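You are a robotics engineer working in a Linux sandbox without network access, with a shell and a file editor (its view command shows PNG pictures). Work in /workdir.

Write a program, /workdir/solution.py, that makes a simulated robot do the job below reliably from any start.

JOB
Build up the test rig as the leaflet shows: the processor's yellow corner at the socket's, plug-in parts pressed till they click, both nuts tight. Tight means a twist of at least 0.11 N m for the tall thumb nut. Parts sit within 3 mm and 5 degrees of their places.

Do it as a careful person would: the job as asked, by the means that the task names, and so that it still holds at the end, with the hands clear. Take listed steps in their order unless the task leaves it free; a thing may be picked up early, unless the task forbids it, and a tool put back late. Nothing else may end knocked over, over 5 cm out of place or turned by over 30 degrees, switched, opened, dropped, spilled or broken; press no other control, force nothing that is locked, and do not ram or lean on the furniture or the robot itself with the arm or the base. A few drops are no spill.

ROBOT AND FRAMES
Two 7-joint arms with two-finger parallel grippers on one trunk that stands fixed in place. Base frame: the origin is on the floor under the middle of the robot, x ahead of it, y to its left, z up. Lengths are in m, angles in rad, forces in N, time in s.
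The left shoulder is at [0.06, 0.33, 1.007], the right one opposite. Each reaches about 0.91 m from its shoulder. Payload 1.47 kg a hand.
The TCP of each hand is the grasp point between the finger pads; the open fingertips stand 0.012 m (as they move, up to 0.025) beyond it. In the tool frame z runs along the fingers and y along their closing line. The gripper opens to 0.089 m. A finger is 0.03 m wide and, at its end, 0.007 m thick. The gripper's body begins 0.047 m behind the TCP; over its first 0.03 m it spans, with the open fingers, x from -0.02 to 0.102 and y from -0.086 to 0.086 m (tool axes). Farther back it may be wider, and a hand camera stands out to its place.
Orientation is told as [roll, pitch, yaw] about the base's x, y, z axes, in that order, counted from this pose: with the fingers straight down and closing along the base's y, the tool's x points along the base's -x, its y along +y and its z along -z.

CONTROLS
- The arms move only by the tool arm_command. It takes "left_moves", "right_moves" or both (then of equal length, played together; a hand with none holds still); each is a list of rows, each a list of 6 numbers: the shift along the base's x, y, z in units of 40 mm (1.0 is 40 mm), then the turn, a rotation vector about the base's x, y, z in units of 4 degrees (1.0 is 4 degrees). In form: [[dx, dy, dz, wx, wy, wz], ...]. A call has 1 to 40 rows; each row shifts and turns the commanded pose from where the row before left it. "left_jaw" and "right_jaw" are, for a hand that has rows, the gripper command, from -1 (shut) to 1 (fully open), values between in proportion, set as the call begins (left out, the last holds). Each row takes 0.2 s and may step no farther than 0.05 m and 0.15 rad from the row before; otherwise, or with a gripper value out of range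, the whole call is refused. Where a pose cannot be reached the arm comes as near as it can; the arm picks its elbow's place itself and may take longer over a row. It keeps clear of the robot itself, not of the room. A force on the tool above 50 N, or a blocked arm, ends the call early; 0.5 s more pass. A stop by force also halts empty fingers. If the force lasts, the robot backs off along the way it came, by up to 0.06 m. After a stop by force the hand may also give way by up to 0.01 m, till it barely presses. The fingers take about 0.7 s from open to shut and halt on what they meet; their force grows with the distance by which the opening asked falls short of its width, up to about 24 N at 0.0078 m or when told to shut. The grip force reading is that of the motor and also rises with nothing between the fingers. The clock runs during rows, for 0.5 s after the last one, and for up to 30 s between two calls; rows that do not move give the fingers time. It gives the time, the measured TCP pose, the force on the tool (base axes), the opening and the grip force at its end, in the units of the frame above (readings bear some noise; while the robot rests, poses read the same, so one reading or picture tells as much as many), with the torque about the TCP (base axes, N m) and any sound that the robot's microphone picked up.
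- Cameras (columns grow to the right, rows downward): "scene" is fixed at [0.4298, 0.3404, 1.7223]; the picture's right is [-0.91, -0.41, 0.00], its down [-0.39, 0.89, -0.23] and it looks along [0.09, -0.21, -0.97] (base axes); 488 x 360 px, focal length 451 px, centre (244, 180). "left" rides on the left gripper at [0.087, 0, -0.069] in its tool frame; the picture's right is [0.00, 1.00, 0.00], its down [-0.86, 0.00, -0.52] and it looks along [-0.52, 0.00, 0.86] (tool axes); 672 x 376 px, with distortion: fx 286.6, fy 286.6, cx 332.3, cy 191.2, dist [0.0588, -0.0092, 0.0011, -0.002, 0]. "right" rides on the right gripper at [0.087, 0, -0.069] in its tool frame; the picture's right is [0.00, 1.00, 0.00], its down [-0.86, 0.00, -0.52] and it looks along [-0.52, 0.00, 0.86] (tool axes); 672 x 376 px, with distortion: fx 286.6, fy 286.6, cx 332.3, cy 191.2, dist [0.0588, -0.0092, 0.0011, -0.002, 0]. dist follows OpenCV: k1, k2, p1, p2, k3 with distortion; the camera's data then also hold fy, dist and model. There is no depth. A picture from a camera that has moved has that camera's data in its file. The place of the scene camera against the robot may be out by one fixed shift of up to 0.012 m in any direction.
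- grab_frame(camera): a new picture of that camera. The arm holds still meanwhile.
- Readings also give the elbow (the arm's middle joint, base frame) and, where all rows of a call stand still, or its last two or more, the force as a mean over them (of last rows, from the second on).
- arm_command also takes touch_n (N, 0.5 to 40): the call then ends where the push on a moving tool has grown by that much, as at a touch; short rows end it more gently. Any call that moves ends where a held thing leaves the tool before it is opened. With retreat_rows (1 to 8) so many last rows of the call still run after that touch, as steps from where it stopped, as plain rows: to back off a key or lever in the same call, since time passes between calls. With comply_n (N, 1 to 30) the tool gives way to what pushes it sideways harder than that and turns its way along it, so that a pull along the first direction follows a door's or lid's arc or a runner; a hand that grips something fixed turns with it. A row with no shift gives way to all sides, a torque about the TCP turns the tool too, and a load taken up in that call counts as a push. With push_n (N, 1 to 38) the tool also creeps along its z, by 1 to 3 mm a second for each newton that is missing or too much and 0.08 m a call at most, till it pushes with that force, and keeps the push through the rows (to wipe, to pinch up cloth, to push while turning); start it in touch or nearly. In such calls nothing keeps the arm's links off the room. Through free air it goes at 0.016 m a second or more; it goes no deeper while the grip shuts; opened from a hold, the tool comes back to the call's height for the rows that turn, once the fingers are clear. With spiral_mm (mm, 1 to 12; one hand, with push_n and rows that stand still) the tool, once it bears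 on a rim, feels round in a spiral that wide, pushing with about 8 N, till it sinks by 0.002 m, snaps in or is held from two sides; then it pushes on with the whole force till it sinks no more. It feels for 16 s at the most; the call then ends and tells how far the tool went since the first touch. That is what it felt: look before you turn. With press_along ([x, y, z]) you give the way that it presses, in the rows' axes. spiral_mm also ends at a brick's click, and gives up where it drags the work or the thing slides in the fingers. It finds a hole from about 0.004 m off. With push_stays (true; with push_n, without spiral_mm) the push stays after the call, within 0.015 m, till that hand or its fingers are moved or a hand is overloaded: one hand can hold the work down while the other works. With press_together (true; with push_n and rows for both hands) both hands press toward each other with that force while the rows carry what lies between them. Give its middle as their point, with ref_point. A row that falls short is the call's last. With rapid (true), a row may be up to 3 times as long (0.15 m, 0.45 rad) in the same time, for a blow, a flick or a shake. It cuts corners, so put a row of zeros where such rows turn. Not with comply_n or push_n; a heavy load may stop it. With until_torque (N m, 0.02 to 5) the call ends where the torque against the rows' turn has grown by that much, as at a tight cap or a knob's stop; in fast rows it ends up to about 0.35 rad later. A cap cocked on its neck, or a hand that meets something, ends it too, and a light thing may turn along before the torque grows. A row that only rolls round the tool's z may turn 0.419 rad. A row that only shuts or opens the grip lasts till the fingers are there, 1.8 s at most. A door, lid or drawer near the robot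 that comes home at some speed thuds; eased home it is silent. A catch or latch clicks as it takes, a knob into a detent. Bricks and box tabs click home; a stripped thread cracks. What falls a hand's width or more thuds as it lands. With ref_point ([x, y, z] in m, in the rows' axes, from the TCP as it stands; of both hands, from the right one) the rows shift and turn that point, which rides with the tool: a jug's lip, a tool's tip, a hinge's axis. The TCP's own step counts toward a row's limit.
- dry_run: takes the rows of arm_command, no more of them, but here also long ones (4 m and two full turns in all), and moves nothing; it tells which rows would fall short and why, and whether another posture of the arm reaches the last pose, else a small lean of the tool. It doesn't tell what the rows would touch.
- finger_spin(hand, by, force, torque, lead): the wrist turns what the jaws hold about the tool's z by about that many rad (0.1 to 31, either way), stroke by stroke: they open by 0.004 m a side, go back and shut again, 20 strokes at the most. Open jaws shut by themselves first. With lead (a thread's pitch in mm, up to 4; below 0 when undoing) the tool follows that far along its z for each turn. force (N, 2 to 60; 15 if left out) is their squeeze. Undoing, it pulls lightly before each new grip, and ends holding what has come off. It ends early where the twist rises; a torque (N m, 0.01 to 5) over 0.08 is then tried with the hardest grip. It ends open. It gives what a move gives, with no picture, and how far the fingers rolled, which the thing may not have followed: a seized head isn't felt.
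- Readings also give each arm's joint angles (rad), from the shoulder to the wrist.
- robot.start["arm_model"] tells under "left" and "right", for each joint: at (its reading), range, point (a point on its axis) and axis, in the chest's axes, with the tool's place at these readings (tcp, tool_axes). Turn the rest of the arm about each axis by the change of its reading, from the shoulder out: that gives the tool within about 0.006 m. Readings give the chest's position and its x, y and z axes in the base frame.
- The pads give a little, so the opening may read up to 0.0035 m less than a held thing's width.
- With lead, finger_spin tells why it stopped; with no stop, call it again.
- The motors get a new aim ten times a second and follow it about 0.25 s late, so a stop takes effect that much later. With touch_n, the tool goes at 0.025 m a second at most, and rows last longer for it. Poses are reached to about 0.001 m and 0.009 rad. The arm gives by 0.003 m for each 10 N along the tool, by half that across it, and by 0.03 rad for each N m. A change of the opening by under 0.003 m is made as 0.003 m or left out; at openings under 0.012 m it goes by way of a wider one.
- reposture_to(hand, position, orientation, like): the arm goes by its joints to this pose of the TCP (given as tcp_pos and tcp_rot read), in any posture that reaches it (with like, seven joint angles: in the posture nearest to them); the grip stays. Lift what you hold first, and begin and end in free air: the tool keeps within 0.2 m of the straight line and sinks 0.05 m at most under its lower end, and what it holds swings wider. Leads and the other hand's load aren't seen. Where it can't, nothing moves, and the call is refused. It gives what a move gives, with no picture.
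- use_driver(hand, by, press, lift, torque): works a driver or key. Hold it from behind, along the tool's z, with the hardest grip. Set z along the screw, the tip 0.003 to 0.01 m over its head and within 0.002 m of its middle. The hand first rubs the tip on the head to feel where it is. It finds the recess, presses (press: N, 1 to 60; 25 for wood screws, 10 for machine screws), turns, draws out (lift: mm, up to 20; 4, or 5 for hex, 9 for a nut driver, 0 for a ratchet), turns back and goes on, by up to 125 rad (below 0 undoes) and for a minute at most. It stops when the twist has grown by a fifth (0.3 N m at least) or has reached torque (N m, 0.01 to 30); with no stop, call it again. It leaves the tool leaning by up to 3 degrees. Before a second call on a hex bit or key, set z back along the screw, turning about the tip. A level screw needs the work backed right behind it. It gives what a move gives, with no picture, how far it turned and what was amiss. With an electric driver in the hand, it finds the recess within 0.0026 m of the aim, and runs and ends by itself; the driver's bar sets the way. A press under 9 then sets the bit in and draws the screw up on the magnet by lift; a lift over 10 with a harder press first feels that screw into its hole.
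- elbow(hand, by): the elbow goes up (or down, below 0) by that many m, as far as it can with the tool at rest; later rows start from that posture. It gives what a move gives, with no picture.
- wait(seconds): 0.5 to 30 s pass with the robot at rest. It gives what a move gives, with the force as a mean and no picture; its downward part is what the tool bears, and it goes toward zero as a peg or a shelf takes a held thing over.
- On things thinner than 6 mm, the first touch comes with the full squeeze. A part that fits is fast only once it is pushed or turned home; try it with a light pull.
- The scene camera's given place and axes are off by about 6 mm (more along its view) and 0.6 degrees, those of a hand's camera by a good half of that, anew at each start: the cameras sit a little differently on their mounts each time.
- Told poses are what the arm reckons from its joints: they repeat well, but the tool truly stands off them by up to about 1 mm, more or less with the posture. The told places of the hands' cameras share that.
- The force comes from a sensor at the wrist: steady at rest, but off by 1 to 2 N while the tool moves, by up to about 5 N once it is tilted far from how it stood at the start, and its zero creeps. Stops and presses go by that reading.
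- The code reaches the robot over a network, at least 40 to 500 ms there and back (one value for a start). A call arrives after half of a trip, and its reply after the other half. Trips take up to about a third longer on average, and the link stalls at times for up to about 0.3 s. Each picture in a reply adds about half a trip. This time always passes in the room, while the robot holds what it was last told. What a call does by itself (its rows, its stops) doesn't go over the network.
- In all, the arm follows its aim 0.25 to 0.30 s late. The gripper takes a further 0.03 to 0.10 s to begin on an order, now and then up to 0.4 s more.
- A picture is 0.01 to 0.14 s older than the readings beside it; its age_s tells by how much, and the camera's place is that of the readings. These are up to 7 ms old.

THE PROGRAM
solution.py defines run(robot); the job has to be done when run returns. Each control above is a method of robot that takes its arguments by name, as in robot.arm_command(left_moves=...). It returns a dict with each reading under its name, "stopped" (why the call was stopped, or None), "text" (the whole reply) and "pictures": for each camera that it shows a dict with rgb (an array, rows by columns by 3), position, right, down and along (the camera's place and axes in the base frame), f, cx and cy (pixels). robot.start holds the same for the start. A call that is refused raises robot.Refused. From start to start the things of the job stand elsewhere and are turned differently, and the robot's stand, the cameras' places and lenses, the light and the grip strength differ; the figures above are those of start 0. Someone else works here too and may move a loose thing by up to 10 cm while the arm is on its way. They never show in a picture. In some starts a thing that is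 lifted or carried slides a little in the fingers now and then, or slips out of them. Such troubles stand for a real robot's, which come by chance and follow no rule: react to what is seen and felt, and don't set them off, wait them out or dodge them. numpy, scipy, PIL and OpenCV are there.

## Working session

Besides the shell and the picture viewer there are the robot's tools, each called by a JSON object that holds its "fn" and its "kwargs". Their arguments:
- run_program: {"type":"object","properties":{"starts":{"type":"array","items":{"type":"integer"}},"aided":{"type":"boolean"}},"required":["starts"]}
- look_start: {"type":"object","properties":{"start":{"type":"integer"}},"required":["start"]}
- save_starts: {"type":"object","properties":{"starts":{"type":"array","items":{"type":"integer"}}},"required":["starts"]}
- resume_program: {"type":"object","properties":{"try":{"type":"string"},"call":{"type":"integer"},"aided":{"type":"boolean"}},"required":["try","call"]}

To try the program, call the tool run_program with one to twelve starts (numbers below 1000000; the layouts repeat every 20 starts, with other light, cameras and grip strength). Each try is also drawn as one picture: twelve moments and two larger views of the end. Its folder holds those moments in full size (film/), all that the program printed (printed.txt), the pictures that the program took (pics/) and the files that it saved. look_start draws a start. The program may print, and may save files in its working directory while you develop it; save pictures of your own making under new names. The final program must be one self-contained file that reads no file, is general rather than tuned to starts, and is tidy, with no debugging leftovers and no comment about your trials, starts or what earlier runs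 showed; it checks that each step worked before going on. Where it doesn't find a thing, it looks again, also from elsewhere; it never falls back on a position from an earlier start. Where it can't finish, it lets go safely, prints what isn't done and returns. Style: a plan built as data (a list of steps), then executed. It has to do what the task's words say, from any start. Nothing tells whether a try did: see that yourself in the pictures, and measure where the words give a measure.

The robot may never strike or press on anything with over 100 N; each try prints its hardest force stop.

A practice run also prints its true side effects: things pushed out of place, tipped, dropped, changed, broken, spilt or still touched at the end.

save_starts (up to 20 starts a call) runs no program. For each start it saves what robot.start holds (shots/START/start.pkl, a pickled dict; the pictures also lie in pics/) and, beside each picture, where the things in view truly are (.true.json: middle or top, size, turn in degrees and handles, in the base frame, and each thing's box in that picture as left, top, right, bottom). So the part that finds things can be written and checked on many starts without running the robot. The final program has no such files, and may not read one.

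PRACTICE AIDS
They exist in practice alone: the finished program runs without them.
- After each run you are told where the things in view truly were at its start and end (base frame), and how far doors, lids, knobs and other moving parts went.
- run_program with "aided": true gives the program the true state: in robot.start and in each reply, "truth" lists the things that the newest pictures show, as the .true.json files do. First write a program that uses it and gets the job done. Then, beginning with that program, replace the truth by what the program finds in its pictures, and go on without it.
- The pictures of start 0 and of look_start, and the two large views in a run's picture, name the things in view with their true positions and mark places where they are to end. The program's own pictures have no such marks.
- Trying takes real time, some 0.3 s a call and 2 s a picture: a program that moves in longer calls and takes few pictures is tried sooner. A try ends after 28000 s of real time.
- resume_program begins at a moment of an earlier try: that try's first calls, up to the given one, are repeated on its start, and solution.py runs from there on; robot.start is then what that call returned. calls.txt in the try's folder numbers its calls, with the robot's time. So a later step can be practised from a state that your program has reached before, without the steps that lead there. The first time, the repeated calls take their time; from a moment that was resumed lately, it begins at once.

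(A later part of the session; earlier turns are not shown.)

```bash
cd /workdir && cat src/f_stray.py src/g_plan.py
```

```text
# ---------------------------------------------------------------- finding a part in any attitude

DIRECTIONS = Rotation.random(4000, random_state=0).apply(UP)
DIRECTIONS = cv2.kmeans(np.float32(DIRECTIONS), 110, None, (cv2.TERM_CRITERIA_MAX_ITER, 20, 0), 1, cv2.KMEANS_PP_CENTERS)[2]


def likeness(one, other, tolerances):
    """How alike two contrasts are, from 0 to 1; their three parts lie along the first axis."""
    return np.exp(sum((a - b) ** 2 * np.float32(-0.5 / tolerance ** 2) for a, b, tolerance in zip(one, other, tolerances)))


class Portraits:
    """How a shape looks from all directions: points on it and, every fourth, just beside it, with contrasts and weights."""

    COUNT = 240

    def __init__(self, shape, chance):
        self.radius = length(shape.high - shape.low) / 2
        across = np.linspace(-1, 1, 64) * (self.radius + 6) / 220
        pixels = np.stack(np.meshgrid(across, across), -1)
        camera = View({"rgb": np.zeros((1, 1, 3)), "f": 1, "cx": 0, "cy": 0}, FINGERS_DOWN, 0, at(z=-220), 1)
        rays = np.dstack([pixels, np.ones((64, 64))])
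        cell, beside = (across[1] - across[0]) * 220, np.arange(self.COUNT) % 4 == 3
        portraits = []
        for direction in DIRECTIONS:
            attitude = frame(axes=Rotation.align_vectors([UP], [direction])[0].as_matrix())
            colour, depth, owner = camera.render(pixels, [Thing("part", shape, attitude @ at(*-shape.middle))])
            away, nearest = distance_transform_edt(owner < 0, cell, return_indices=True)
            points = apply(inverse(attitude) @ camera.pose, rays * depth[tuple(nearest)][..., None]).reshape(-1, 3)
            chosen = np.where(beside, chance.choice(np.flatnonzero((away > 1.5) & (away < 3 + cell)), self.COUNT),
                              np.resize(chance.permutation(np.flatnonzero(owner == 0)), self.COUNT))
            portraits.append((points[chosen].T, contrast(colour[tuple(nearest)]).reshape(-1, 3)[chosen].T,
                              np.where(beside, -1.5, 1) * (owner == 0).sum() * cell ** 2 / (0.75 * self.COUNT)))
        self.points, self.contrasts, self.weights = (np.array(column, np.float32) for column in zip(*portraits))


class Surprise:
    """What a view shows, without its distortion, and how well the things that are known explain it."""

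    SIZE, FOCAL = (560, 300), 230

    def __init__(self, view, things, corner):
        self.to_camera = np.float32(inverse(view.pose))
        lens = np.array([[self.FOCAL, 0, self.SIZE[0] / 2 - 0.5], [0, self.FOCAL, self.SIZE[1] / 2 - 0.5], [0, 0, 1]])
        pixels = cv2.initUndistortRectifyMap(view.lens, view.distortion, None, lens, self.SIZE, cv2.CV_32FC2)[0]
        drawn, depth, _ = view.render(pixels, [*view.fingers, *things])
        seen, drawn = (np.moveaxis(contrast(colours), -1, 0) for colours in (view.sample(pixels), drawn))
        self.seen = seen.reshape(3, -1)
        self.explained = np.max([likeness(seen, np.roll(drawn, shift, (1, 2)), (0.2, 0.13, 0.13))
                                 for shift in ((0, 0), (0, 1), (1, 0), (0, -1), (-1, 0))], 0).ravel()
        floor = [block(*(corner + 15 - way), *(2 * np.abs(way) + (way == 0) * 4000), (TABLE_Z - 1, TABLE_Z), HOLE) for way in np.eye(2) * 500]
        self.explained[view.render(pixels, [Thing("floor", Shape(floor, 500), at())])[2].ravel() == 0] += 0.5
        self.explained = np.minimum(self.explained, 1)
        self.depth = np.float32(np.pad((depth * view.shows(pixels))[1:-1, 1:-1], 1)).ravel()

    def pixels(self, x, y, z):
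        """The flat indices of the pixels for points in the camera's frame, and which points are in sight."""
        scale = self.FOCAL / np.maximum(z, 10)
        column, row = (np.clip(way * scale + size / 2, 0, size - 1).astype(np.int32) for way, size in zip((x, y), self.SIZE))
        indices = row * self.SIZE[0] + column
        return indices, np.maximum(z, 10) < self.depth.take(indices) + 2

    def support(self, indices, contrasts):
        """How much better some contrasts explain pixels than the known things do, from -1 to 1."""
        return likeness(self.seen.take(indices, 1), contrasts, (0.3, 0.27, 0.27)) - self.explained.take(indices)

    def gain(self, portraits, places, attitudes, count):
        """The area that a part would explain, for many places of its middle and attitudes."""
        places, attitudes = np.float32(apply(self.to_camera, places)), self.to_camera[:3, :3] @ np.float32(attitudes)
        which = (np.einsum("nk,nkj->nj", -places, attitudes) @ DIRECTIONS.T).argmax(1)
        indices, in_sight = self.pixels(*(attitudes @ portraits.points[which, :, :count] + places[..., None]).swapaxes(0, 1))
        support = self.support(indices, portraits.contrasts[which, :, :count].swapaxes(0, 1)) * in_sight
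        weights = portraits.weights[which, :count]
        return (np.where(weights > 0, support, np.maximum(support, 0)) * weights).sum(1) * portraits.COUNT / count


def likely_places(portraits, surprises, round_about, corner):
    """The places over the table at which the views agree best on colours of the part that nothing else explains."""
    cells = np.stack(np.meshgrid(*[middle + np.arange(-230, 230, CELL) for middle in round_about]), -1)
    points = np.float32([np.dstack([cells, np.full(cells.shape[:2], TABLE_Z + height)]) for height in range(3, 70, 7)])
    supports = []
    for surprise in surprises:
        every = np.arange(len(surprise.depth))
        support = np.max([surprise.support(every, colour) for colour in portraits.contrasts[::4, :, 0]], 0)
        indices, in_sight = surprise.pixels(*np.moveaxis(apply(surprise.to_camera, points), -1, 0))
        supports.append(support.take(indices) * in_sight)
    width = 0.25 * portraits.radius / CELL
    blobs = np.array([cv2.GaussianBlur(agreed, (0, 0), width) - 0.8 * cv2.GaussianBlur(agreed, (0, 0), 3 * width)
                      for agreed in np.maximum(np.mean(supports, 0) - 0.5 * np.std(supports, 0), 0)])
    blobs *= (cells > corner).all(-1) / (1 + (np.linalg.norm(cells - round_about, axis=2) / 150) ** 2)
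    places = []
    for _ in range(10):
        places.append(points[np.unravel_index(blobs.argmax(), blobs.shape)])
        blobs[:, np.linalg.norm(cells - places[-1][:2], axis=2) < 0.8 * portraits.radius] = -1
    return places


def distinct(poses, count):
    """The first poses that differ from all before them."""
    chosen = []
    for pose in poses:
        if all(length(pose[:3, 3] - other[:3, 3]) > 6 or (pose[:3, :3] * other[:3, :3]).sum() < 2.8 for other in chosen):
            chosen.append(pose)
            if len(chosen) == count:
                break
    return chosen


def relief(things):
    """The height of the table and of what stands on it, in cells of 1 mm."""
    heights = np.full(np.int32(AREA[1] - AREA[0]), TABLE_Z, np.float32)
    for corners in sorted((apply(thing.pose, prism.corners) for thing in things for prism in thing.shape.prisms),
                          key=lambda corners: corners[:, 2].max()):
        cv2.fillConvexPoly(heights, cv2.convexHull(np.int32(corners[:, 1::-1] - AREA[0, ::-1])), corners[:, 2].max())
    return heights


def headroom(ground, points):
    """How far points are over a relief."""
    cells = np.clip(points[..., :2] - AREA[0], 0, np.array(ground.shape) - 1).astype(int)
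    return points[..., 2] - ground[cells[..., 0], cells[..., 1]]


@dataclass(order=True)
class Sighting:
    score: float
    quality: float
    pose: np.ndarray = field(compare=False)


class Locator:
    """Finds a part that may lie anyhow, among known things, in some views. It moves frames at the part's middle."""

    TURNS = [at(), turned(x=180), turned(y=180), *[at(yaw=yaw) for yaw in (45, 90, 135, 180, 270)]]
    FACES = [at(), turned(x=180), turned(x=90), turned(x=-90), turned(y=90), turned(y=-90)]

    def __init__(self, shape, views, others, corner):
        self.shape, self.views, self.others, self.corner = shape, views, others, corner
        self.chance = np.random.default_rng(0)
        self.portraits = Portraits(shape, self.chance)
        self.surprises = [Surprise(view, others, corner) for view in views]
        self.widened, self.narrowed = (change(relief(others), np.ones((5, 5))) for change in (cv2.dilate, cv2.erode))
        self.surface = np.vstack([shape.vertices - shape.middle, *self.portraits.points[:, :, :48:4].swapaxes(1, 2)])

    def gains(self, poses, count):
        return np.mean([surprise.gain(self.portraits, poses[:, :3, 3], poses[:, :3, :3], count)
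                        for surprise in self.surprises], 0)

    def improve(self, poses, spreads, count=Portraits.COUNT, tries=20):
        """Takes the best of some random steps from each pose, again and again; returns the best pose first."""
        for spread in spreads:
            steps = spread * self.chance.normal(size=(len(poses), tries, 6)) * self.chance.uniform(0.2, 1, (len(poses), tries, 6))
            steps[:, 0] = 0
            near = np.repeat(poses, tries, 0)
            near[:, :3, 3] += steps[..., :3].reshape(-1, 3) * (4 + 0.3 * self.portraits.radius)
            near[:, :3, :3] = Rotation.from_rotvec(steps[..., 3:].reshape(-1, 3)).as_matrix() @ near[:, :3, :3]
            gains = self.gains(near, count).reshape(-1, tries)
            poses = near[gains.argmax(1) + tries * np.arange(len(poses))]
        return poses[np.argsort(-gains.max(1))]

    def rest_heights(self, poses, ground):
        """How high the part's middle would be if it were lowered from each pose onto the ground."""
        points = self.surface @ poses[:, :3, :3].transpose(0, 2, 1) + poses[:, None, :3, 3]
        return poses[:, 2, 3] - headroom(ground, points).min(1)

    def toppled(self, pose, steps):
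        """The pose after the part has been let tip, by some steps of 3 degrees, as long as that lowers it."""
        tips = [np.eye(3), *[rotation(3 * DEG * np.array([np.cos(way), np.sin(way), 0])) for way in np.arange(16) * np.pi / 8]]
        for _ in range(steps):
            near = np.array([frame(pose[:3, 3], tip @ pose[:3, :3]) for tip in tips])
            heights = self.rest_heights(near, self.widened)
            pose = raised(near[heights.argmin()], heights.min() - pose[2, 3])
        return pose

    def fitted(self, pose):
        """The nearest pose that fits the edges, with how strongly edges, colours and gravity speak for it."""
        part = Thing("part", self.shape, pose @ at(*-self.shape.middle))
        seen = fit([part], self.views, self.others, (3, 3, 3, 8, 8, 8), reaches=(6, 3, 2))
        pose = seen.motion @ pose
        unrest = max(pose[2, 3] - self.toppled(pose, 6)[2, 3], self.rest_heights(pose[None], self.narrowed)[0] - pose[2, 3])
        score = (seen.quality - 0.4) * seen.count * max(self.gains(pose[None], Portraits.COUNT)[0], 1)
        return Sighting(score * np.clip(1.35 - 0.25 * unrest, 0.3, 1), seen.quality, pose)

    def find(self, last_pose):
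        """The best sighting round about the place where the part was last."""
        last = last_pose @ at(*self.shape.middle)
        lying = [at(*place, yaw) @ face for place in likely_places(self.portraits, self.surprises, last[:2, 3], self.corner)
                 for face in self.FACES for yaw in range(0, 360, 45)]
        lying = self.improve(np.array(lying), (0.6, 0.6, 0.5, 0.4, 0.3, 0.2), 60)
        lying = self.improve(np.array(distinct(lying, 40)), np.geomspace(0.4, 0.06, 10))
        fallen = [shifted(last, (x, y, TABLE_Z + height - last[2, 3]))
                  for x in (-20, 0, 20) for y in (-20, 0, 20) for height in range(5, 75, 10)]
        fallen = self.improve(np.array(fallen), np.geomspace(0.25, 0.05, 10))
        found = sorted(map(self.fitted, distinct(lying, 7) + distinct(fallen, 3)), reverse=True)
        found += [self.fitted(self.toppled(pose, 20)) for pose in distinct([seen.pose for seen in found], 3)]
        return self.refine(max(found).pose @ at(*-self.shape.middle))

    def refine(self, pose):
        """The best sighting near a pose; the part is taken to be turned over only if that fits clearly better."""
        best = self.fitted(pose @ at(*self.shape.middle))
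        bases = distinct([best.pose, self.toppled(best.pose, 20)], 2)
        turned_over = self.improve(np.vstack([base @ self.TURNS for base in bases])[1:], np.geomspace(0.15, 0.04, 8))
        rival = max(map(self.fitted, turned_over[:9]))
        best = rival if rival.score > best.score + 0.05 * abs(best.score) else best
        return Sighting(best.score, best.quality, best.pose @ at(*-self.shape.middle))


# ---------------------------------------------------------------- the plan


@dataclass
class Hold:
    """Two faces to close on. In `frame` they lie across y and span x to either side and z from floor to top."""
    frame: np.ndarray
    width: float
    half: float
    floor: float
    top: float

    def pointing(self, flip, lean):
        """The pose of fingertips that point at the middle of the hold."""
        return self.frame @ tool_pose((0, 0, (self.floor + self.top) / 2), flip, lean)


def holds(turns, width, half, floor, top, x=0.0, y=0.0):
    return [Hold(at(x, y, 0, turn), width, half, floor, top) for turn in turns]


@dataclass
class Step:
    """One part of the leaflet: where it is kept, how it is held, where it goes and how it is fixed there."""
    name: str
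    shape: Shape
    store: str  # "table", "tray" or "holder"
    stored: np.ndarray  # its pose there
    holds: list
    seat: np.ndarray  # in the rig's frame
    fixing: str  # "lay", "drop", "screw" or "plug"
    lead_in: float  # the height over the seat at which it meets its rim, stud or slot
    period: int = 360  # it fits as well when turned by this many degrees
    button_on_top: bool = False


PLAN = [
    Step("long heat sink", LONG_SINK, "table", turned(y=90),
         holds([0], 48.2, 5.9, 4, 18) + holds([90], 11.8, 24, 5, 18), at(15, 12, 20.5), "plug", 2.3, 180),
    Step("square heat sink", SQUARE_SINK, "table", at(), holds([0, 90], 28, 14, 5, 14.8), at(55, -22, 20.5), "plug", 2.3, 90),
    Step("processor", PROCESSOR, "tray", at(0, 0, 18), holds([0, 90], 40.3, 20, -0.6, 4.6), at(-36, 12, 22.4), "drop", 5),
    Step("cooler", COOLER, "table", at(), holds([90], 55, 27, 10, 23.7), at(-36, 12, 27.4), "lay", 11.6, 180),
    Step("first thumb nut", NUT, "tray", at(-20.3, -50.8, 8), holds([0, 45, 90, 135], 17.8, 4, 23.5, 32.7),
         at(-36, 54, 30.6), "screw", 8.4, 45),
    Step("second thumb nut", NUT, "tray", at(18, -86.9, 8), holds([0, 45, 90, 135], 17.8, 4, 23.5, 32.7),
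         at(-36, -30, 30.6), "screw", 8.4, 45),
    Step("fan", FAN, "table", at(), holds([0, 90], 50, 22, 4.8, 11.5), at(-36, 12, 48), "plug", 3.1, 90),
    Step("first memory module", MEMORY, "holder", at(21.9, 0, 8), holds([90], 5.7, 30, 14, 34),
         at(-30, -62, 20.9, 90), "plug", 5),
    Step("second memory module", MEMORY, "holder", at(-20.1, 0, 8), holds([90], 5.7, 30, 14, 34),
         at(-30, -84, 20.9, 90), "plug", 5),
    Step("clock module", CLOCK, "holder", at(-70.2, -37, 8), holds([90], 5.2, 8, 12, 32, x=-1.8),
         at(-96, -36, 20.8), "plug", 6),
    Step("code display", DISPLAY, "holder", at(-70.2, 43, 8), holds([90], 5.8, 9.7, 13, 29.4, x=-2.05),
         at(-96, 3, 20.8), "plug", 6),
    Step("start module", STARTER, "holder", at(-120.2, -37, 8), holds([0, 90], 13.9, 7, 9.5, 19.4),
         at(-96, 38, 20.8), "plug", 6, 180, button_on_top=True),
    Step("beeper", BEEPER, "holder", at(-120.2, 43, 8), holds([0, 90], 13.2, 3, 9.5, 21.3),
         at(-96, 72, 20.8), "plug", 6, 180),
    Step("graphics card", GRAPHICS, "holder", at(120, 6, 8), holds([90], 12.6, 30, 35, 60, x=-5.5, y=-2),
         at(99, 18, 21), "plug", 6.9),
    Step("network card", NETWORK, "holder", at(68.1, 38, 8), holds([90], 2.7, 12, 20, 50, x=-0.55, y=-10),
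         at(60, 54, 21), "plug", 6.9),
    Step("flash drive", FLASH, "holder", at(68.1, -47, 8), holds([90], 4.6, 10.7, 55, 80),
         at(66, -73, 20.9), "plug", 5),
]
```

```bash
cd /workdir && cat src/h_grasp.py src/h_pinch.py
```

```text
# ---------------------------------------------------------------- grasps and routes

CARRY_Z = TABLE_Z + 110  # nothing on the table is as high as this
LEANS = (-25.5, 50.5)
HAND_BODY = Shape([box((-20, 102), (-86, 86), (-77, -47), FINGER_GREY),
                   box((-45, 110), (-70, 70), (-260, -77), FINGER_GREY)], 20)


def distance(points, thing, limit):
    """About how far the nearest of some points is from a thing, if that is under the limit."""
    shape, points = thing.shape, apply(inverse(thing.pose), points)
    points = points[((points > shape.low - limit) & (points < shape.high + limit)).all(1)]
    if not len(points):
        return limit
    return min(limit, *[(points @ prism.normals.T - prism.offsets).max(1).min() for prism in shape.prisms])


def clearance(tool, opening, obstacles, limit=6.0):
    """How far the hand is from the obstacles, up to the limit; its body has to keep clear of the table, too."""
    pieces = [*fingers(tool, opening), Thing("hand", HAND_BODY, tool)]
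    vertices = np.vstack([piece.vertices for piece in pieces])
    points = np.vstack([apply(thing.pose, thing.shape.points) for thing in obstacles])
    points = points[points[:, 2] > vertices[:, 2].min() - limit]
    return min(*[distance(points, piece, limit) for piece in pieces], *[distance(vertices, thing, limit) for thing in obstacles],
               pieces[-1].vertices[:, 2].min() - TABLE_Z - 3)


def roomiest_opening(tool, width, spares, obstacles):
    """The opening round a held width that leaves the fingers most room on both sides, and that room."""
    closed = clearance(tool, width, obstacles)
    return max((min(closed, spare, clearance(tool, width + 2 * spare, obstacles)), width + 2 * spare)
               for spare in spares)[::-1]


def support(shape, pose):
    """The plane just over the table on which a shape lies, in its own frame, as (normal, level)."""
    return pose[2, :3], (shape.vertices @ pose[2, :3]).min() + 1.2


def best_grip(hold, tip, planes):
    """Slides fingers that point as `tip` does till they cover the hold well and stay over the planes.

    Returns the tool's pose in the part's frame and the area that a pad covers.
    """
    outline = apply(tip, FINGER.prisms[0].corners * (1, 0, 1))
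    across = np.linspace(-hold.half, hold.half, 21)
    face = np.array([(x, 0, z) for x in across for z in np.linspace(hold.floor, hold.top, 21)])
    seen = apply(inverse(tip) @ hold.frame, face)
    sides, depths = (grid.ravel() for grid in np.meshgrid(np.arange(-20, 20.5), np.arange(-15, 15, 0.25)))
    allowed = depths < seen[:, 2].min() + 30
    for normal, level in planes:
        allowed &= (outline @ normal).min() + sides * (normal @ tip[:3, 0]) + depths * (normal @ tip[:3, 2]) > level - 0.25
    sides, depths = sides[allowed], depths[allowed]
    if not len(sides):
        return None, 0.0
    covered = (np.abs(seen[:, 0] - sides[:, None]) < 14.5) & (seen[:, 2] < depths[:, None] - 0.8)
    areas = covered.mean(1) * 2 * hold.half * (hold.top - hold.floor)
    off_centre = np.abs(covered @ face[:, 0]) / np.maximum(covered.sum(1), 1)
    best = np.argmax(np.sqrt(areas) - 0.4 * off_centre - 0.03 * np.abs(sides) + 0.02 * depths)
    return tip @ at(sides[best], 0, depths[best] - finger_reach(hold.width)), areas[best]


def carried(tool, things=()):
    """The tool's pose raised till the fingers and what they hold pass over everything."""
    lowest = min(thing.vertices[:, 2].min() for thing in (*fingers(tool, 20), Thing("hand", HAND_BODY, tool), *things))
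    return raised(tool, max(0, CARRY_Z - lowest))


@dataclass
class Route:
    """One way to hold a part and to get it somewhere."""
    cost: float
    grip: np.ndarray  # the tool in the part's frame
    width: float  # between the pads
    opening: float  # to take it
    grounded: bool = False  # the fingertips have to reach down to what the part lies on
    arm: Arm = None
    target: np.ndarray = None  # where the part is let go or handed over
    release: float = None  # the opening to let go of it
    seat: np.ndarray = None  # the part's seat in the rig's frame, if the route leads there
    onward: object = None  # the route of the arm that takes the part over


def cost_of(route):
    return route.cost if route else np.inf


def workable(tool, roll=0.3):
    return abs(tool[2, 1]) < roll and tool[2, 2] < 0 and LEANS[0] < lean_of(tool) < LEANS[1]


def slant(tool):
    """What it costs that the fingers do not point straight down."""
    return (np.arccos(np.clip(-tool[2, 2], -1, 1)) / DEG / 20) ** 2


def strain(arm, tool, others=()):
    """How awkward it is for an arm to bring its tool to a pose and to some others."""
    margins = []
    for goal in (tool, *others):
        angles = arm.kinematics.posture(goal)
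        if angles is None:
            return np.inf
        margins.append(arm.kinematics.margin(angles))
    return 0.06 / (min(margins) + 0.05) + max(0, -tool[1, 3] * arm.outward) / 400


def lifting(arm, part, pose, grip):
    """How awkward it is to hold a part at a pose and to lift it from there."""
    return strain(arm, pose @ grip, [raised(carried(pose @ grip, [Thing(part.name, part.shape, pose)]), 10)])


def placed(route, part, poses, obstacles, bound=np.inf):
    """The route led on to the best of some (cost, pose of the part), or None if it would cost more than the bound."""
    best = None
    for cost, pose in sorted(poses, key=lambda entry: entry[0]):
        cost += route.cost
        if cost < bound:
            cost += lifting(route.arm, part, pose, route.grip)
        if cost < bound:
            release, spare = roomiest_opening(pose @ route.grip, route.width, (4, 2.5, 1.5), obstacles)
            if spare > 0.5 and cost + 0.5 / spare < bound:
                bound = cost + 0.5 / spare
                best = replace(route, cost=bound, target=pose, release=release)
    return best


def by_holds(part, step, arms, obstacles, targets):
    """The cheapest route that takes a part by one of its holds, or None.

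    `targets(hold, tip)` gives the plane that the fingers have to stay over, and a list of (cost, pose of the part).
    """
    options = []
    for hold in step.holds:
        for flip in (0, 180):
            for angle in range(-180, 180, 5):
                tip = hold.pointing(flip, angle)
                if workable(part.pose @ tip, 0.65):
                    plane, poses = targets(hold, tip)
                    if poses:
                        options.append((slant(part.pose @ tip) + min(cost for cost, _ in poses), poses, hold, tip, plane))
    best, resting = None, [support(part.shape, part.pose)] if part.on is None else []
    for least, poses, hold, tip, plane in sorted(options, key=lambda option: option[0]):
        if least > cost_of(best):
            break
        grip, area = best_grip(hold, tip, [plane, *resting])
        if area < 25:
            continue
        efforts = {arm: lifting(arm, part, part.pose, grip) for arm in arms}
        if min(efforts.values()) == np.inf:
            continue
        opening, room = roomiest_opening(part.pose @ grip, hold.width, (7, 4, 2.5), obstacles)
        for arm in arms if room > 1.2 else ():
            cost = slant(part.pose @ tip) + 100 / area + 1.5 / room + efforts[arm]
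            best = placed(Route(cost, grip, hold.width, opening, arm=arm), part, poses, obstacles, cost_of(best)) or best
    return best


def to_seat(step, rig):
    height = step.lead_in if step.fixing in ("drop", "screw") else 0
    poses = [rig.pose @ step.seat @ at(0, 0, height, yaw) for yaw in range(0, 360, step.period)]

    def targets(hold, tip):
        allowed = workable(tip, 0.05) and (step.fixing not in ("drop", "screw") or slant(tip) < 0.01)
        return hold and (UP, hold.floor), [(slant(tip), pose) for pose in poses if allowed]

    return targets


def to_table(shape, resting, spots):
    """Onto free spots, let go so little tilted that the part falls into the given resting attitude."""
    def targets(_, tip):
        lean = lean_of(resting @ tip)
        tilt = np.clip(np.clip(lean, LEANS[0] + 0.5, LEANS[1] - 0.5) - lean, -20, 20)
        attitude = resting @ frame(axes=rotation(tip[:3, 1] * tilt * DEG))
        if not workable(attitude @ tip):
            return None, []
        middle = apply(attitude, shape.middle)
        return support(shape, attitude), [
            (cost + abs(tilt) / 10 + slant(attitude @ tip), on_table(shape, at(*spot, 0, yaw) @ shifted(attitude, -middle)))
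            for cost, spot in spots for yaw in range(0, 360, 45)]

    return targets


# ---------------------------------------------------------------- parts that lie the wrong way

FINGER_END = FINGER.points[FINGER.points[:, 2] > -22][::2]
MEETING_HEIGHT = 1020


def pinch_axes(pose, button_on_top):
    """The tool's axes for all ways to come from above at a part, closing along or across one of its own axes."""
    lines = []
    for line in (*pose[:3, :3].T, *np.cross(pose[:3, :3].T, UP)):
        if length(line) > 0.4 and abs(line[2]) < 0.6 and not (button_on_top and abs(line @ pose[:3, 2]) > 0.3):
            if all(abs(line @ other) < 0.998 * length(line) for other in lines):
                lines.append(line / length(line))
    for line in (*lines, *-np.array(lines)):
        down = line * line[2] - UP
        down /= length(down)
        for lean in (-24, -12, 0, 12, 24, 36, 48):
            yield frame(axes=np.c_[np.cross(line, down), line, down]) @ turned(y=lean)


def outline(points, levels):
    """For points sorted by depth: their least and greatest y above each level."""
    last = np.maximum(np.searchsorted(points[:, 2], levels) - 1, 0)
    return np.c_[np.minimum.accumulate(points[:, 1])[last], np.maximum.accumulate(points[:, 1])[last]]


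def pinches_at(axes, points, middle, ground):
    """The pinches of fingers that go down at x = 0, with the part's points, sorted by depth, in the frame `axes`."""
    on_pad, near_pad = points[np.abs(points[:, 0]) < 12.5], points[np.abs(points[:, 0]) < 17.5]
    if len(on_pad) < 6:
        return
    levels = np.arange(on_pad[0, 2] + 1.5, min(on_pad[-1, 2] + 6, near_pad[0, 2] + 30), 0.25)
    ends = outline(on_pad, levels - 1.4)
    sure = np.abs(ends - outline(near_pad, levels + 0.6)).max(1) < 0.3
    for run in np.split(np.flatnonzero(sure), np.flatnonzero(np.diff(np.flatnonzero(sure)) > 1) + 1):
        if not len(run) or not 1.3 < np.ptp(ends[run[0]]) < 76:
            continue
        low, high = ends[run[0]]
        for spare in (5, 2.5):
            tips = np.vstack([FINGER_END * (1, way, 1) + (0, end + way * step, 0)
                              for way, end in ((-1, low), (1, high)) for step in (0, spare)])
            room = np.minimum.accumulate(headroom(ground, apply(axes, tips) + levels[run, None, None] * axes[:3, 2]).min(1))
            if room[0] < 0:
                continue
            bites = levels[run] - levels[run[0]] + 0.4
            costs = np.where(room < 0, np.inf, 4 / np.minimum(bites, 9) + 0.4 * (room < 1.5) + 0.5 * (bites > bites[-1] - 0.7))
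            depth = levels[run[costs.argmin()]]
            held = on_pad[on_pad[:, 2] < depth - 1]
            one, other = (held[np.abs(held[:, 1] - end) < 0.5][:, ::2] for end in (low, high))
            shared = np.minimum(one.max(0), other.max(0)) - np.maximum(one.min(0), other.min(0))
            skew = length(np.minimum(shared, 0)) / (high - low)
            if shared[0] > 1.5 and skew < 0.45:
                lever = length((one.mean(0) + other.mean(0)) / 2 - middle[::2])
                yield (costs.min() + 3 / spare + 4 * skew + (3 + lever / 3) / (length(np.maximum(shared, 0)) + 1),
                       axes @ at(0, (low + high) / 2, depth - finger_reach(high - low)), high - low, spare,
                       room[costs.argmin()] < 1.5)


def pinches(part, step, obstacles):
    """All the ways to pinch a part wherever it offers two sides, the cheapest first."""
    ground, routes = cv2.dilate(relief(obstacles), np.ones((3, 3))), []
    for axes in pinch_axes(part.pose, step.button_on_top):
        axes = shifted(axes, part.middle)
        points = apply(inverse(axes) @ part.pose, part.shape.points)
        points = points[points[:, 2].argsort()]
        for side in np.arange(points[:, 0].min() - 10, points[:, 0].max() + 10, 2 + np.ptp(points[:, 0]) / 40):
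            routes += [Route(cost + slant(tool) / 2, inverse(part.pose) @ tool, width, width + 2 * spare, grounded)
                       for cost, tool, width, spare, grounded
                       in pinches_at(axes @ at(side), points - (side, 0, 0), np.array([-side, 0, 0]), ground)]
    return sorted(routes, key=cost_of)


def taken_by(arm, route, part, obstacles):
    """A pinch given to an arm, or None if that arm cannot make it."""
    effort = lifting(arm, part, part.pose, route.grip)
    tool = part.pose @ route.grip @ at(z=-3)
    if effort < np.inf and min(clearance(tool, opening, obstacles) for opening in (route.width, route.opening)) > 0.8:
        return replace(route, cost=route.cost + effort, arm=arm)
    return None


def by_pinches(part, routes, arms, obstacles, targets):
    """The cheapest of the pinches that leads to one of the targets, or None."""
    best = None
    for route in routes[:400]:
        if route.cost + 1.5 > cost_of(best):
            break
        poses = targets(None, route.grip)[1]
        for arm in arms if poses else ():
            taken = taken_by(arm, route, part, obstacles)
            best = taken and placed(taken, part, poses, obstacles, cost_of(best)) or best
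    return best


def seatings(part, step, arms, rig, obstacles):
    """The routes to the seat for a part that could be taken from any side, with deep and with shallow grips."""
    routes, targets = [], to_seat(step, rig)
    for hold in step.holds:
        for floor in np.arange(hold.floor, max(hold.floor + 1, hold.top - 4.5), max(2, (hold.top - hold.floor - 5) / 4)):
            for tip in [hold.pointing(flip, lean) for flip in (0, 180) for lean in (0, -20, 20)]:
                poses = targets(hold, tip)[1]
                grip, area = best_grip(hold, tip, [(UP, floor)]) if poses else (None, 0)
                routes += [placed(Route(150 / area, grip, hold.width, hold.width + 10, arm=arm), part, poses, obstacles)
                           for arm in arms if area > 15]
    return [route for route in routes if route]


class Hands:
    """Hands on one part, as boxes that hold them shut and open, to tell how near they come to another."""

    BOX_EDGES = np.unique([np.roll((along, a, b), k) for along in np.linspace(0, 1, 5)
                           for a in (0, 1) for b in (0, 1) for k in range(3)], axis=0)

    def __init__(self, routes):
        self.grips = np.float32([route.grip for route in routes])
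        self.boxes = np.float32([self.half(route.width / 2, route.opening / 2, finger_reach(route.width)) for route in routes])
        low, high = self.boxes[:, :, :1], self.boxes[:, :, 1:]
        points = (low + self.BOX_EDGES * (high - low)).reshape(len(routes), -1, 3)
        points = np.hstack([points, points * (1, -1, 1)])
        self.points = np.float32(points @ self.grips[:, :3, :3].transpose(0, 2, 1) + self.grips[:, None, :3, 3])

    @staticmethod
    def half(inner, outer, tip):
        return [[(-15.8, inner, tip - 42), (15.8, outer + 7, tip)], [(-7.3, inner, tip - 45), (7.3, outer + 14, tip - 8)],
                [(-17, 0, -47), (17, outer + 35, tip - 39)], [(-22, 0, -77), (104, 88, -45)],
                [(-50, 0, -170), (112, 72, -75)]]

    def distances(self, points):
        local = ((points - self.grips[:, None, :3, 3]) @ self.grips[:, :3, :3]).transpose(2, 0, 1)[:, :, None]
        local[1] = np.abs(local[1])
        low, high = self.boxes.transpose(2, 3, 0, 1)[..., None]
        return np.maximum(low - local, local - high).max(0).min((1, 2))

    def gaps(self, other):
        return np.minimum(self.distances(other.points), other.distances(self.points))


def meeting(part, giving, taking, easel):
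    """The cheapest pose in the air at which both arms reach a part, as (cost, pose)."""
    toward_giver = np.array([0, giving.arm.outward, 0])
    along, across = taking.grip[:3, 2], np.cross(taking.grip[:3, 2], giving.grip[:3, 2] + 0.01 * taking.grip[:3, 0])
    across = across / length(across)
    best = (np.inf, None)
    for tilt in (20, 45, 70, 90):
        down = np.sin(tilt * DEG) * toward_giver - np.cos(tilt * DEG) * UP
        ahead = np.cross(UP, toward_giver)
        attitude = np.c_[down, -ahead, np.cross(ahead, down)] @ np.c_[along, across, np.cross(along, across)].T
        for x, roll, yaw in ((430, 0, 0), (430, 35, 0), (430, -35, 0), (370, 0, 25), (370, 0, -25)):
            pose = at(x, 0, MEETING_HEIGHT, yaw) @ turned(y=roll) @ frame(axes=attitude) @ at(*-part.shape.middle)
            cost = (tilt / 60) ** 2 + abs(roll + yaw) / 100
            for route in (giving, taking):
                tool = pose @ route.grip
                if cost < best[0]:
                    clear = clearance(tool, route.opening, [easel], 30) >= 30 and np.allclose(carried(tool), tool)
                    cost += strain(route.arm, tool, [tool @ at(z=-90)]) + (route is giving) * slant(tool) / 40 if clear else np.inf
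            best = min(best, (cost, pose), key=lambda entry: entry[0])
    return best


def by_handover(part, routes, onward, obstacles, easel):
    """The cheapest of the pinches from which the other arm can take the part over for one of the onward routes."""
    best, takers, tried = None, onward and Hands(onward), 0
    for route in routes if onward else ():
        if route.cost + min(map(cost_of, onward)) + 2 > cost_of(best) or tried > (8 if best else 60):
            break
        gaps = takers.gaps(Hands([route]))
        costs = np.where(gaps > 1.5, [taking.cost for taking in onward] + 4 / np.clip(gaps, 1, 8), np.inf)
        for giver in {taking.arm.other for taking, cost in zip(onward, costs) if route.cost + cost + 1 < cost_of(best)}:
            giving = taken_by(giver, route, part, obstacles)
            for k in [k for k in costs.argsort() if giving and onward[k].arm is not giver and costs[k] < np.inf][:2]:
                effort, pose = meeting(part, giving, onward[k], easel)
                tried += 1
                if giving.cost + costs[k] + effort < cost_of(best):
                    best = replace(giving, cost=giving.cost + costs[k] + effort, target=pose, release=route.opening, onward=onward[k])
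    return best
```

```bash
cd /workdir && cat src/i_bench.py src/j_work.py
```

```text
# ---------------------------------------------------------------- what is where

FIRST_LOOKS = ((500, 50), (350, 50), (650, 50), (500, 250))  # where the rig is looked for
GRID = np.array([(x, y, 0) for x in range(-150, 151, 10) for y in range(-140, 141, 10)], float)


def outlook(arm, place):
    """A pose from which the arm's camera looks down on a place on the table."""
    way = np.r_[place, TABLE_Z] - arm.kinematics.shoulder
    for nearer in (0, 0.1, 0.2, 0.3):
        for lean in (31, 15, 0, -15):
            tool = tool_pose((0, 0, 0), 180 + np.arctan2(way[1], way[0]) / DEG / 2, lean)
            camera = tool @ CAMERA_MOUNT
            tool = shifted(tool, np.r_[place - nearer * way[:2], TABLE_Z] - 400 * camera[:3, 2] - camera[:3, 3])
            if arm.kinematics.posture(tool) is not None:
                return tool
    raise Trouble("a place on the table cannot be looked at")


def levelled(thing):
    """The pose in which a thing would lie flat on the table."""
    up = thing.pose[2, :3]
    axis = np.round(up / np.abs(up).max() / 1.999)
    pose = thing.pose @ frame(axes=rotation(np.cross(axis, up)))
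    return on_table(thing.shape, shifted(pose, thing.middle - apply(pose, thing.shape.middle)))


def calibrate(arm, rig, views, with_fingers):
    """Finds how a camera sits on its hand, from views of the rig and, once that is roughly known, of its fingers."""
    reaches = (3, 2) if with_fingers else (16, 8, 4, 2)
    on_rig, on_fingers = [], []
    for view in views:
        view.pose, whole_hand = view.tool @ arm.mount, view.fingers
        on_rig.append(fit([rig], [view], [], (6, 6, 6, 1, 1, 2), rig.pose, reaches))
        view.fingers = whole_hand[2:]
        on_fingers.append(fit(whole_hand[:2], [view], [rig], (2, 2, 2, 0.3, 0.3, 0.3), view.tool, (5, 3, 2)))
        view.fingers = whole_hand
    if min(seen.quality for seen in on_rig) < 0.5:
        raise Trouble("the rig is not where it was seen")

    def misfit(seen, motion, about):
        weights = np.linalg.cholesky(seen.information + 1e-6 * np.eye(6)).T
        return weights @ (untwist(inverse(about) @ motion @ about) - seen.change)

    def residuals(unknown):
        mount, (x, y, z, yaw), slack = arm.mount @ twist(unknown[:6]), unknown[6:10], unknown[10:].reshape(-1, 6)
        rig_motion = rig.pose @ at(x, y, z, yaw) @ inverse(rig.pose)
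        terms = [unknown[:6] / (5, 5, 5, 0.01, 0.01, 0.01), [z / 0.5], *slack / (0.15, 0.15, 0.15, 1e-3, 1e-3, 1e-3)]
        for view, rig_seen, fingers_seen, error in zip(views, on_rig, on_fingers, slack):
            terms.append(misfit(rig_seen, view.pose @ inverse(view.tool @ twist(error) @ mount) @ rig_motion, rig.pose))
            if with_fingers:
                terms.append(np.arcsinh(0.3 * misfit(fingers_seen, view.pose @ inverse(view.tool @ mount), view.tool)))
        return np.concatenate(terms)

    unknown = least_squares(residuals, np.zeros(10 + 6 * len(views)), x_scale="jac").x
    arm.mount = arm.mount @ twist(unknown[:6])
    rig.pose = rig.pose @ at(*unknown[6:8], 0, unknown[9])


class Bench:
    """Both arms, and the things on the table as they were last seen."""

    def __init__(self, robot):
        self.link = Link(robot)
        left, right = self.arms = [Arm(self.link, side) for side in ("left", "right")]
        left.other, right.other = right, left
        self.rig, *pads = [Thing(name, shape, at(z=TABLE_Z), lost=True)
                           for name, shape in (("rig", RIG), ("tray", TRAY), ("holder", HOLDER))]
        stores = {pad.name: pad for pad in pads}
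        self.parts = {}
        for step in PLAN:
            store = stores.get(step.store)
            pose = store.pose @ step.stored if store else on_table(step.shape, step.stored)
            self.parts[step.name] = Thing(step.name, step.shape, pose, store, lost=not store)
        self.things = [self.rig, *pads, *self.parts.values()]
        self.easel = None
        self.overviews = []

    def base_of(self, thing):
        return self.base_of(thing.on) if isinstance(thing.on, Thing) else thing

    def group(self, base):
        return [thing for thing in self.things if self.base_of(thing) is base and (thing is base or not thing.lost)]

    def besides(self, *things):
        return [thing for thing in self.things if thing not in things and not (thing.lost or self.base_of(thing).lost)]

    def held_by(self, arm):
        return [thing for thing in self.things if thing.on is arm]

    # ------------------------------------------------------------ getting about

    def rise(self, arm, extra=0.0):
        height = carried(arm.pose, self.in_hand(arm))[2, 3] - arm.pose[2, 3] + extra
        if height > 8:
            arm.move(raised(arm.pose, height))

    def in_hand(self, arm):
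        """What an arm holds, with its pose brought up to date."""
        held = self.held_by(arm)
        for thing in held:
            thing.pose = arm.pose @ thing.in_tool
        return held

    def park(self, arm):
        if length(gap(arm.pose, arm.parking)[0]) > 30:
            self.rise(arm)
            arm.swing_to(arm.parking)

    def travel(self, arm, goal):
        """Goes to a high pose, over everything, with the other arm out of the way."""
        self.park(arm.other)
        self.rise(arm)
        sag = arm.sag(goal)
        if sag > 8 and arm.kinematics.posture(raised(goal, sag)) is not None:
            self.rise(arm, sag)
            arm.swing_to(raised(goal, sag))
            arm.move(goal)
        else:
            arm.swing_to(goal)

    def look(self, arm):
        self.in_hand(arm)
        return arm.look()

    # ------------------------------------------------------------ finding things

    def overview(self, arm, places):
        views = []
        for place in places:
            self.travel(arm, outlook(arm, np.array(place, float)))
            if arm.opening > 30 and not self.held_by(arm):
                arm.grip(20)
            views.append(self.look(arm))
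        return views

    def survey(self):
        x, y = self.rig.middle[:2]
        self.overviews = [view for arm in self.arms
                          for view in self.overview(arm, [(x + ahead, y + 130 * arm.outward) for ahead in (-110, 110)])]

    def find(self, base, views, within=np.inf):
        """Searches views for a thing that lies on the table, with all that it bears."""
        group, others = self.group(base), self.besides(*self.group(base))
        origin = at(*base.middle[:2], TABLE_Z)
        allowed = np.linalg.norm(CELLS - base.middle[:2], axis=2) < within
        score, found = search(moved(group, inverse(origin)), views, others, allowed)
        if score > 0.15:
            for thing in group:
                thing.pose = found @ inverse(origin) @ thing.pose
            base.lost = False
        return not base.lost

    def find_again(self, base):
        """Looks round the place where a thing was, then over the whole table."""
        place = base.middle[:2]
        arm = min(self.arms, key=lambda arm: length(place - arm.kinematics.shoulder[:2]))
        if place.any() and self.find(base, self.overview(arm, [place - (80, 0), place + (40, 0)]), 180):
            return
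        self.survey()
        if not self.find(base, self.overviews):
            raise Trouble(f"the {base.name} cannot be found")

    def get_bearings(self):
        """Finds the rig, calibrates both cameras over it and finds everything else."""
        left = self.arms[0]
        for place in FIRST_LOOKS:
            view, = self.overview(left, [place])
            left.even_out(view, GRID + (*place, TABLE_Z), 80)
            if self.find(self.rig, [view]):
                break
        else:
            raise Trouble("the rig cannot be found")
        border = GRID[(np.abs(GRID) > (130, 115, 1)).any(1)]
        for arm in self.arms:
            view, = self.overview(arm, [self.rig.middle[:2]])
            arm.even_out(view, apply(self.rig.pose, border), 55)
            views = []
            for yaw, opening in ((90, FULL_OPENING), (180, 60), (-90, 30)):
                poses = [tool_pose(apply(self.rig.pose, (-back, 0, 145)), yaw) for back in (0, 40, 80)]
                for pose in [pose for pose in poses if arm.kinematics.posture(pose) is not None][:1]:
                    self.travel(arm, pose)
                    arm.grip(opening)
                    views.append(self.look(arm))
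            for with_fingers in (False, True):
                calibrate(arm, self.rig, views, with_fingers)
        self.survey()
        behind = np.linalg.norm(CELLS - self.rig.middle[:2] - (250, 0), axis=2) < 120
        (_, foot), = sightings([Thing("leaflet", LEAFLET_FOOT, at())], self.overviews, range(-8, 9, 2), 1, behind)
        self.easel = Thing("easel", EASEL, foot)
        for thing in self.things:
            if thing.lost:
                self.find(thing, self.overviews)

    def track(self, base, view, wide=False):
        """Refines the pose of a thing that lies on the table, with all that it bears."""
        group = self.group(base)
        Fit(levelled(base) @ inverse(base.pose), *[None] * 4).move(group)
        large = len(group) > 1 or base is self.rig
        spread = (4, 4, 0.7, 0.15, 0.15, 2) if large else (4, 4, 0.3, 0.01, 0.01, 5)
        seen = fit(group, [view], self.besides(*group), spread, reaches=(12, 5, 2) if wide else (5, 2))
        if seen.quality < 0.3:
            base.lost = True
            raise Trouble(f"the {base.name} is not where it was")
        seen.move(group)

    def free_spots(self):
        """Bare places on the table, as (cost, place)."""
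        seen, covered = mosaic(self.overviews, 0)
        bare = np.uint8(covered & (np.abs(sharpened(seen)) < (0.06, 0.08, 0.08)).all(-1))
        for thing in (*self.besides(), self.easel):
            corners = (thing.vertices[:, :2] - AREA[0]) / CELL
            cv2.fillConvexPoly(bare, cv2.convexHull(np.int32(corners[:, ::-1])), 0)
        room = cv2.distanceTransform(np.pad(bare, 1), cv2.DIST_L2, 5)[1:-1, 1:-1] * CELL
        costs = np.where(room > 32, 40 / (room + 1) + np.linalg.norm(CELLS - (480, 0), axis=2) / 200, np.inf)
        spots = []
        while len(spots) < 6 and costs.min() < np.inf:
            cell = np.unravel_index(costs.argmin(), costs.shape)
            spots.append((costs[cell], CELLS[cell]))
            costs[np.linalg.norm(CELLS - CELLS[cell], axis=2) < 60] = np.inf
        return spots


# ---------------------------------------------------------------- the work

ATTEMPTS = 8
NUT_TORQUE = 0.15  # N m
NUT_PITCH = 0.7
PLUG_FORCE = 20  # N
STUCK_WEIGHT = 2.3  # N; no part weighs as much


class Builder(Bench):
    def route_for(self, step):
        """A route to the seat if there is one, else to a place on the table from which there may be one."""
        part = self.parts[step.name]
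        obstacles = [*self.besides(part), self.easel]
        route = best_route(part, step, self.arms, obstacles, to_seat(step, self.rig))
        if route:
            route.seat = frame(step.seat[:3, 3], (inverse(self.rig.pose) @ route.target)[:3, :3])
            return route
        spots = self.free_spots()
        for resting in (at(), frame(axes=levelled(part)[:3, :3])):
            route = best_route(part, step, self.arms, obstacles, to_table(part.shape, resting, spots))
            if route:
                return route
        raise Trouble(f"there is no way to take the {part.name}")

    # ------------------------------------------------------------ taking

    def sight(self, part, arm, wide=False):
        """Refines the pose of a part that is about to be taken. One in a pocket sits where the pocket is."""
        view = self.look(arm)
        self.track(self.base_of(part), view, wide)
        if part.on is not None:
            tilt = 2 if part.on.shape is HOLDER else 0.05
            seen = fit([part], [view], self.besides(part), (0.7, 0.7, 0.05, tilt, tilt, 1), part.pose, reaches=(7, 4, 2))
            if seen.quality < 0.3:
                part.lost = True
                raise Trouble(f"the {part.name} is not in its place")
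            if part.on.shape is not HOLDER:
                seen.move([part])
        elif part.pose[2, 2] < 0.9:
            turn = at(*part.middle) @ turned(z=180) @ at(*-part.middle)
            as_is, about = [fit(moved([part], motion), [view], self.besides(part), (2, 2, 0.3, 0.01, 0.01, 3), reaches=(4, 2))
                            for motion in (np.eye(4), turn)]
            if about.quality > as_is.quality + 0.03:
                part.pose = about.motion @ turn @ part.pose

    def take(self, part, route):
        arm, planned = route.arm, Thing(part.name, part.shape, part.pose)
        self.travel(arm, carried(part.pose @ route.grip))
        arm.grip(route.opening)
        over = part.vertices[:, 2].max() - fingers(part.pose @ route.grip, 20)[0].vertices[:, 2].min()
        for room in (15, 4):
            self.sight(part, arm, wide=True)
            if length(part.middle - planned.middle) > 8 or angle_between(part.pose, planned.pose) > 12:
                raise Trouble(f"the {part.name} lies otherwise than planned")
            arm.move(raised(part.pose @ route.grip, over + room))
        self.sight(part, arm)
        if arm.feel(part.pose @ route.grip) > 2.5:
            raise Trouble(f"the fingers met something on the way to the {part.name}")
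        unloaded = arm.reading("force")
        arm.grip(0)
        off = untwist(inverse(arm.pose) @ part.pose @ route.grip)
        note("closed", off[:3], off[3:] / DEG, arm.reading("force") - unloaded, arm.reading("wrist_torque"))
        in_tool, down = twist(off * (1, 0, 1, 0, 1, 0)) @ inverse(route.grip), arm.pose
        if self.grips(route):
            arm.move(raised(down, 9), 3)
            note("lifted", arm.reading("force") - unloaded)
            if unloaded[2] - arm.reading("force")[2] < STUCK_WEIGHT:
                part.on, part.in_tool = arm, in_tool
                return
            arm.feel(down)
        arm.grip(route.opening)
        raise Trouble(f"the {part.name} did not come up as planned")

    @staticmethod
    def grips(route):
        return max(0.5, route.hold.width - 4) < route.arm.opening < route.hold.width + 2

    # ------------------------------------------------------------ putting

    def bring(self, part, target):
        self.travel(part.on, carried(target @ inverse(part.in_tool), [Thing(part.name, part.shape, target)]))

    def let_go(self, part, route, base):
        arm = part.on
        self.in_hand(arm)
        arm.grip(route.release)
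        part.on = base
        arm.move(raised(arm.pose, 45), 15)

    def set_down(self, part, route):
        arm = part.on
        self.bring(part, route.target)
        goal = route.target @ inverse(part.in_tool)
        arm.move(raised(goal, 25))
        if arm.feel(raised(goal, 4)) > 8:
            raise Trouble("the place on the table is not free")
        arm.feel(raised(goal, -4), 2, 1)
        self.let_go(part, route, None)
        part.pose = levelled(part)

    def install(self, step, part, route):
        arm = part.on

        def goal(height):
            return self.rig.pose @ raised(route.seat, height) @ inverse(part.in_tool)

        def height():
            return arm.pose[2, 3] - goal(0)[2, 3]

        self.bring(part, self.rig.pose @ route.seat)
        for room in (25, 10):
            self.track(self.rig, self.look(arm), wide=True)
            arm.move(goal(step.lead_in + room))
        self.track(self.rig, self.look(arm))
        if arm.feel(goal(step.lead_in + 4)) < 1.5:
            arm.settle(goal(step.lead_in + 4), part.in_tool[:3, 3])
        note("aimed", untwist(inverse(self.rig.pose @ route.seat) @ arm.pose @ part.in_tool)[:3])
        clicks = self.link.clicks
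        arm.feel(goal(-3), 2.5, 1.5)
        note("touch", height(), arm.reading("force"))
        if step.fixing != "drop" and height() > step.lead_in - 1.5:
            arm.push(8, spiral_mm=3)
            note("spiral", height())
        if step.fixing == "screw":
            self.tighten(arm)
            note("tight", height())
        elif step.fixing == "plug":
            self.press_home(arm, clicks)
            note("pressed", height(), untwist(inverse(self.rig.pose @ route.seat) @ arm.pose @ part.in_tool)[:3])
        self.let_go(part, route, self.rig)
        part.pose = self.rig.pose @ route.seat
        view = self.look(arm)
        self.track(self.rig, view)
        seen = fit([part], [view], self.besides(part), (0.7, 0.7, 1.5, 2, 2, 2), reaches=(6, 3, 2))
        if seen.quality < 0.3 or step.fixing == "plug" and self.link.clicks == clicks:
            raise Trouble(f"the {part.name} is not in its seat")

    def press_home(self, arm, clicks):
        for attempt in range(3):
            if self.link.clicks > clicks:
                break
            if attempt:
                arm.wiggle()
                note("wiggled")
            arm.push(PLUG_FORCE + 2 * attempt)
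        arm.push(1.5, (STILL,) * 5)

    def tighten(self, arm):
        for _ in range(5):
            stopped = self.link.call("finger_spin", hand=arm.side, by=31, force=15, torque=NUT_TORQUE, lead=NUT_PITCH)["stopped"]
            arm.aim = arm.pose
            if stopped:
                return
        raise Trouble("the nut does not come tight")

    def carry_out(self, step):
        part, route = self.parts[step.name], None
        for _ in range(ATTEMPTS):
            try:
                for base in (self.rig, self.base_of(part)):
                    if base.lost:
                        self.find_again(base)
                if not isinstance(part.on, Arm):
                    route = self.route_for(step)
                    self.take(part, route)
                if route.seat is not None:
                    self.install(step, part, route)
                    return True
                self.set_down(part, route)
            except Trouble as trouble:
                print(f"{step.name}: {trouble}")
                if isinstance(part.on, Arm) and not self.grips(route):
                    self.in_hand(part.on)
                    print("DROPPED", part.middle)
                    self.look(part.on)
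                    self.overview(part.on, [part.middle[:2] - (80, 0), part.middle[:2] + (40, 0)])
                    part.on, part.lost = None, True
                    return False
                if part.on is self.rig or part.lost and part.on:
                    return False
        return False


def run(robot):
    builder = Builder(robot)
    builder.get_bearings()
    for step in PLAN:
        if not builder.carry_out(step):
            print("not done:", step.name)
            break
    builder.overview(builder.arms[1], [builder.rig.middle[:2]])
```

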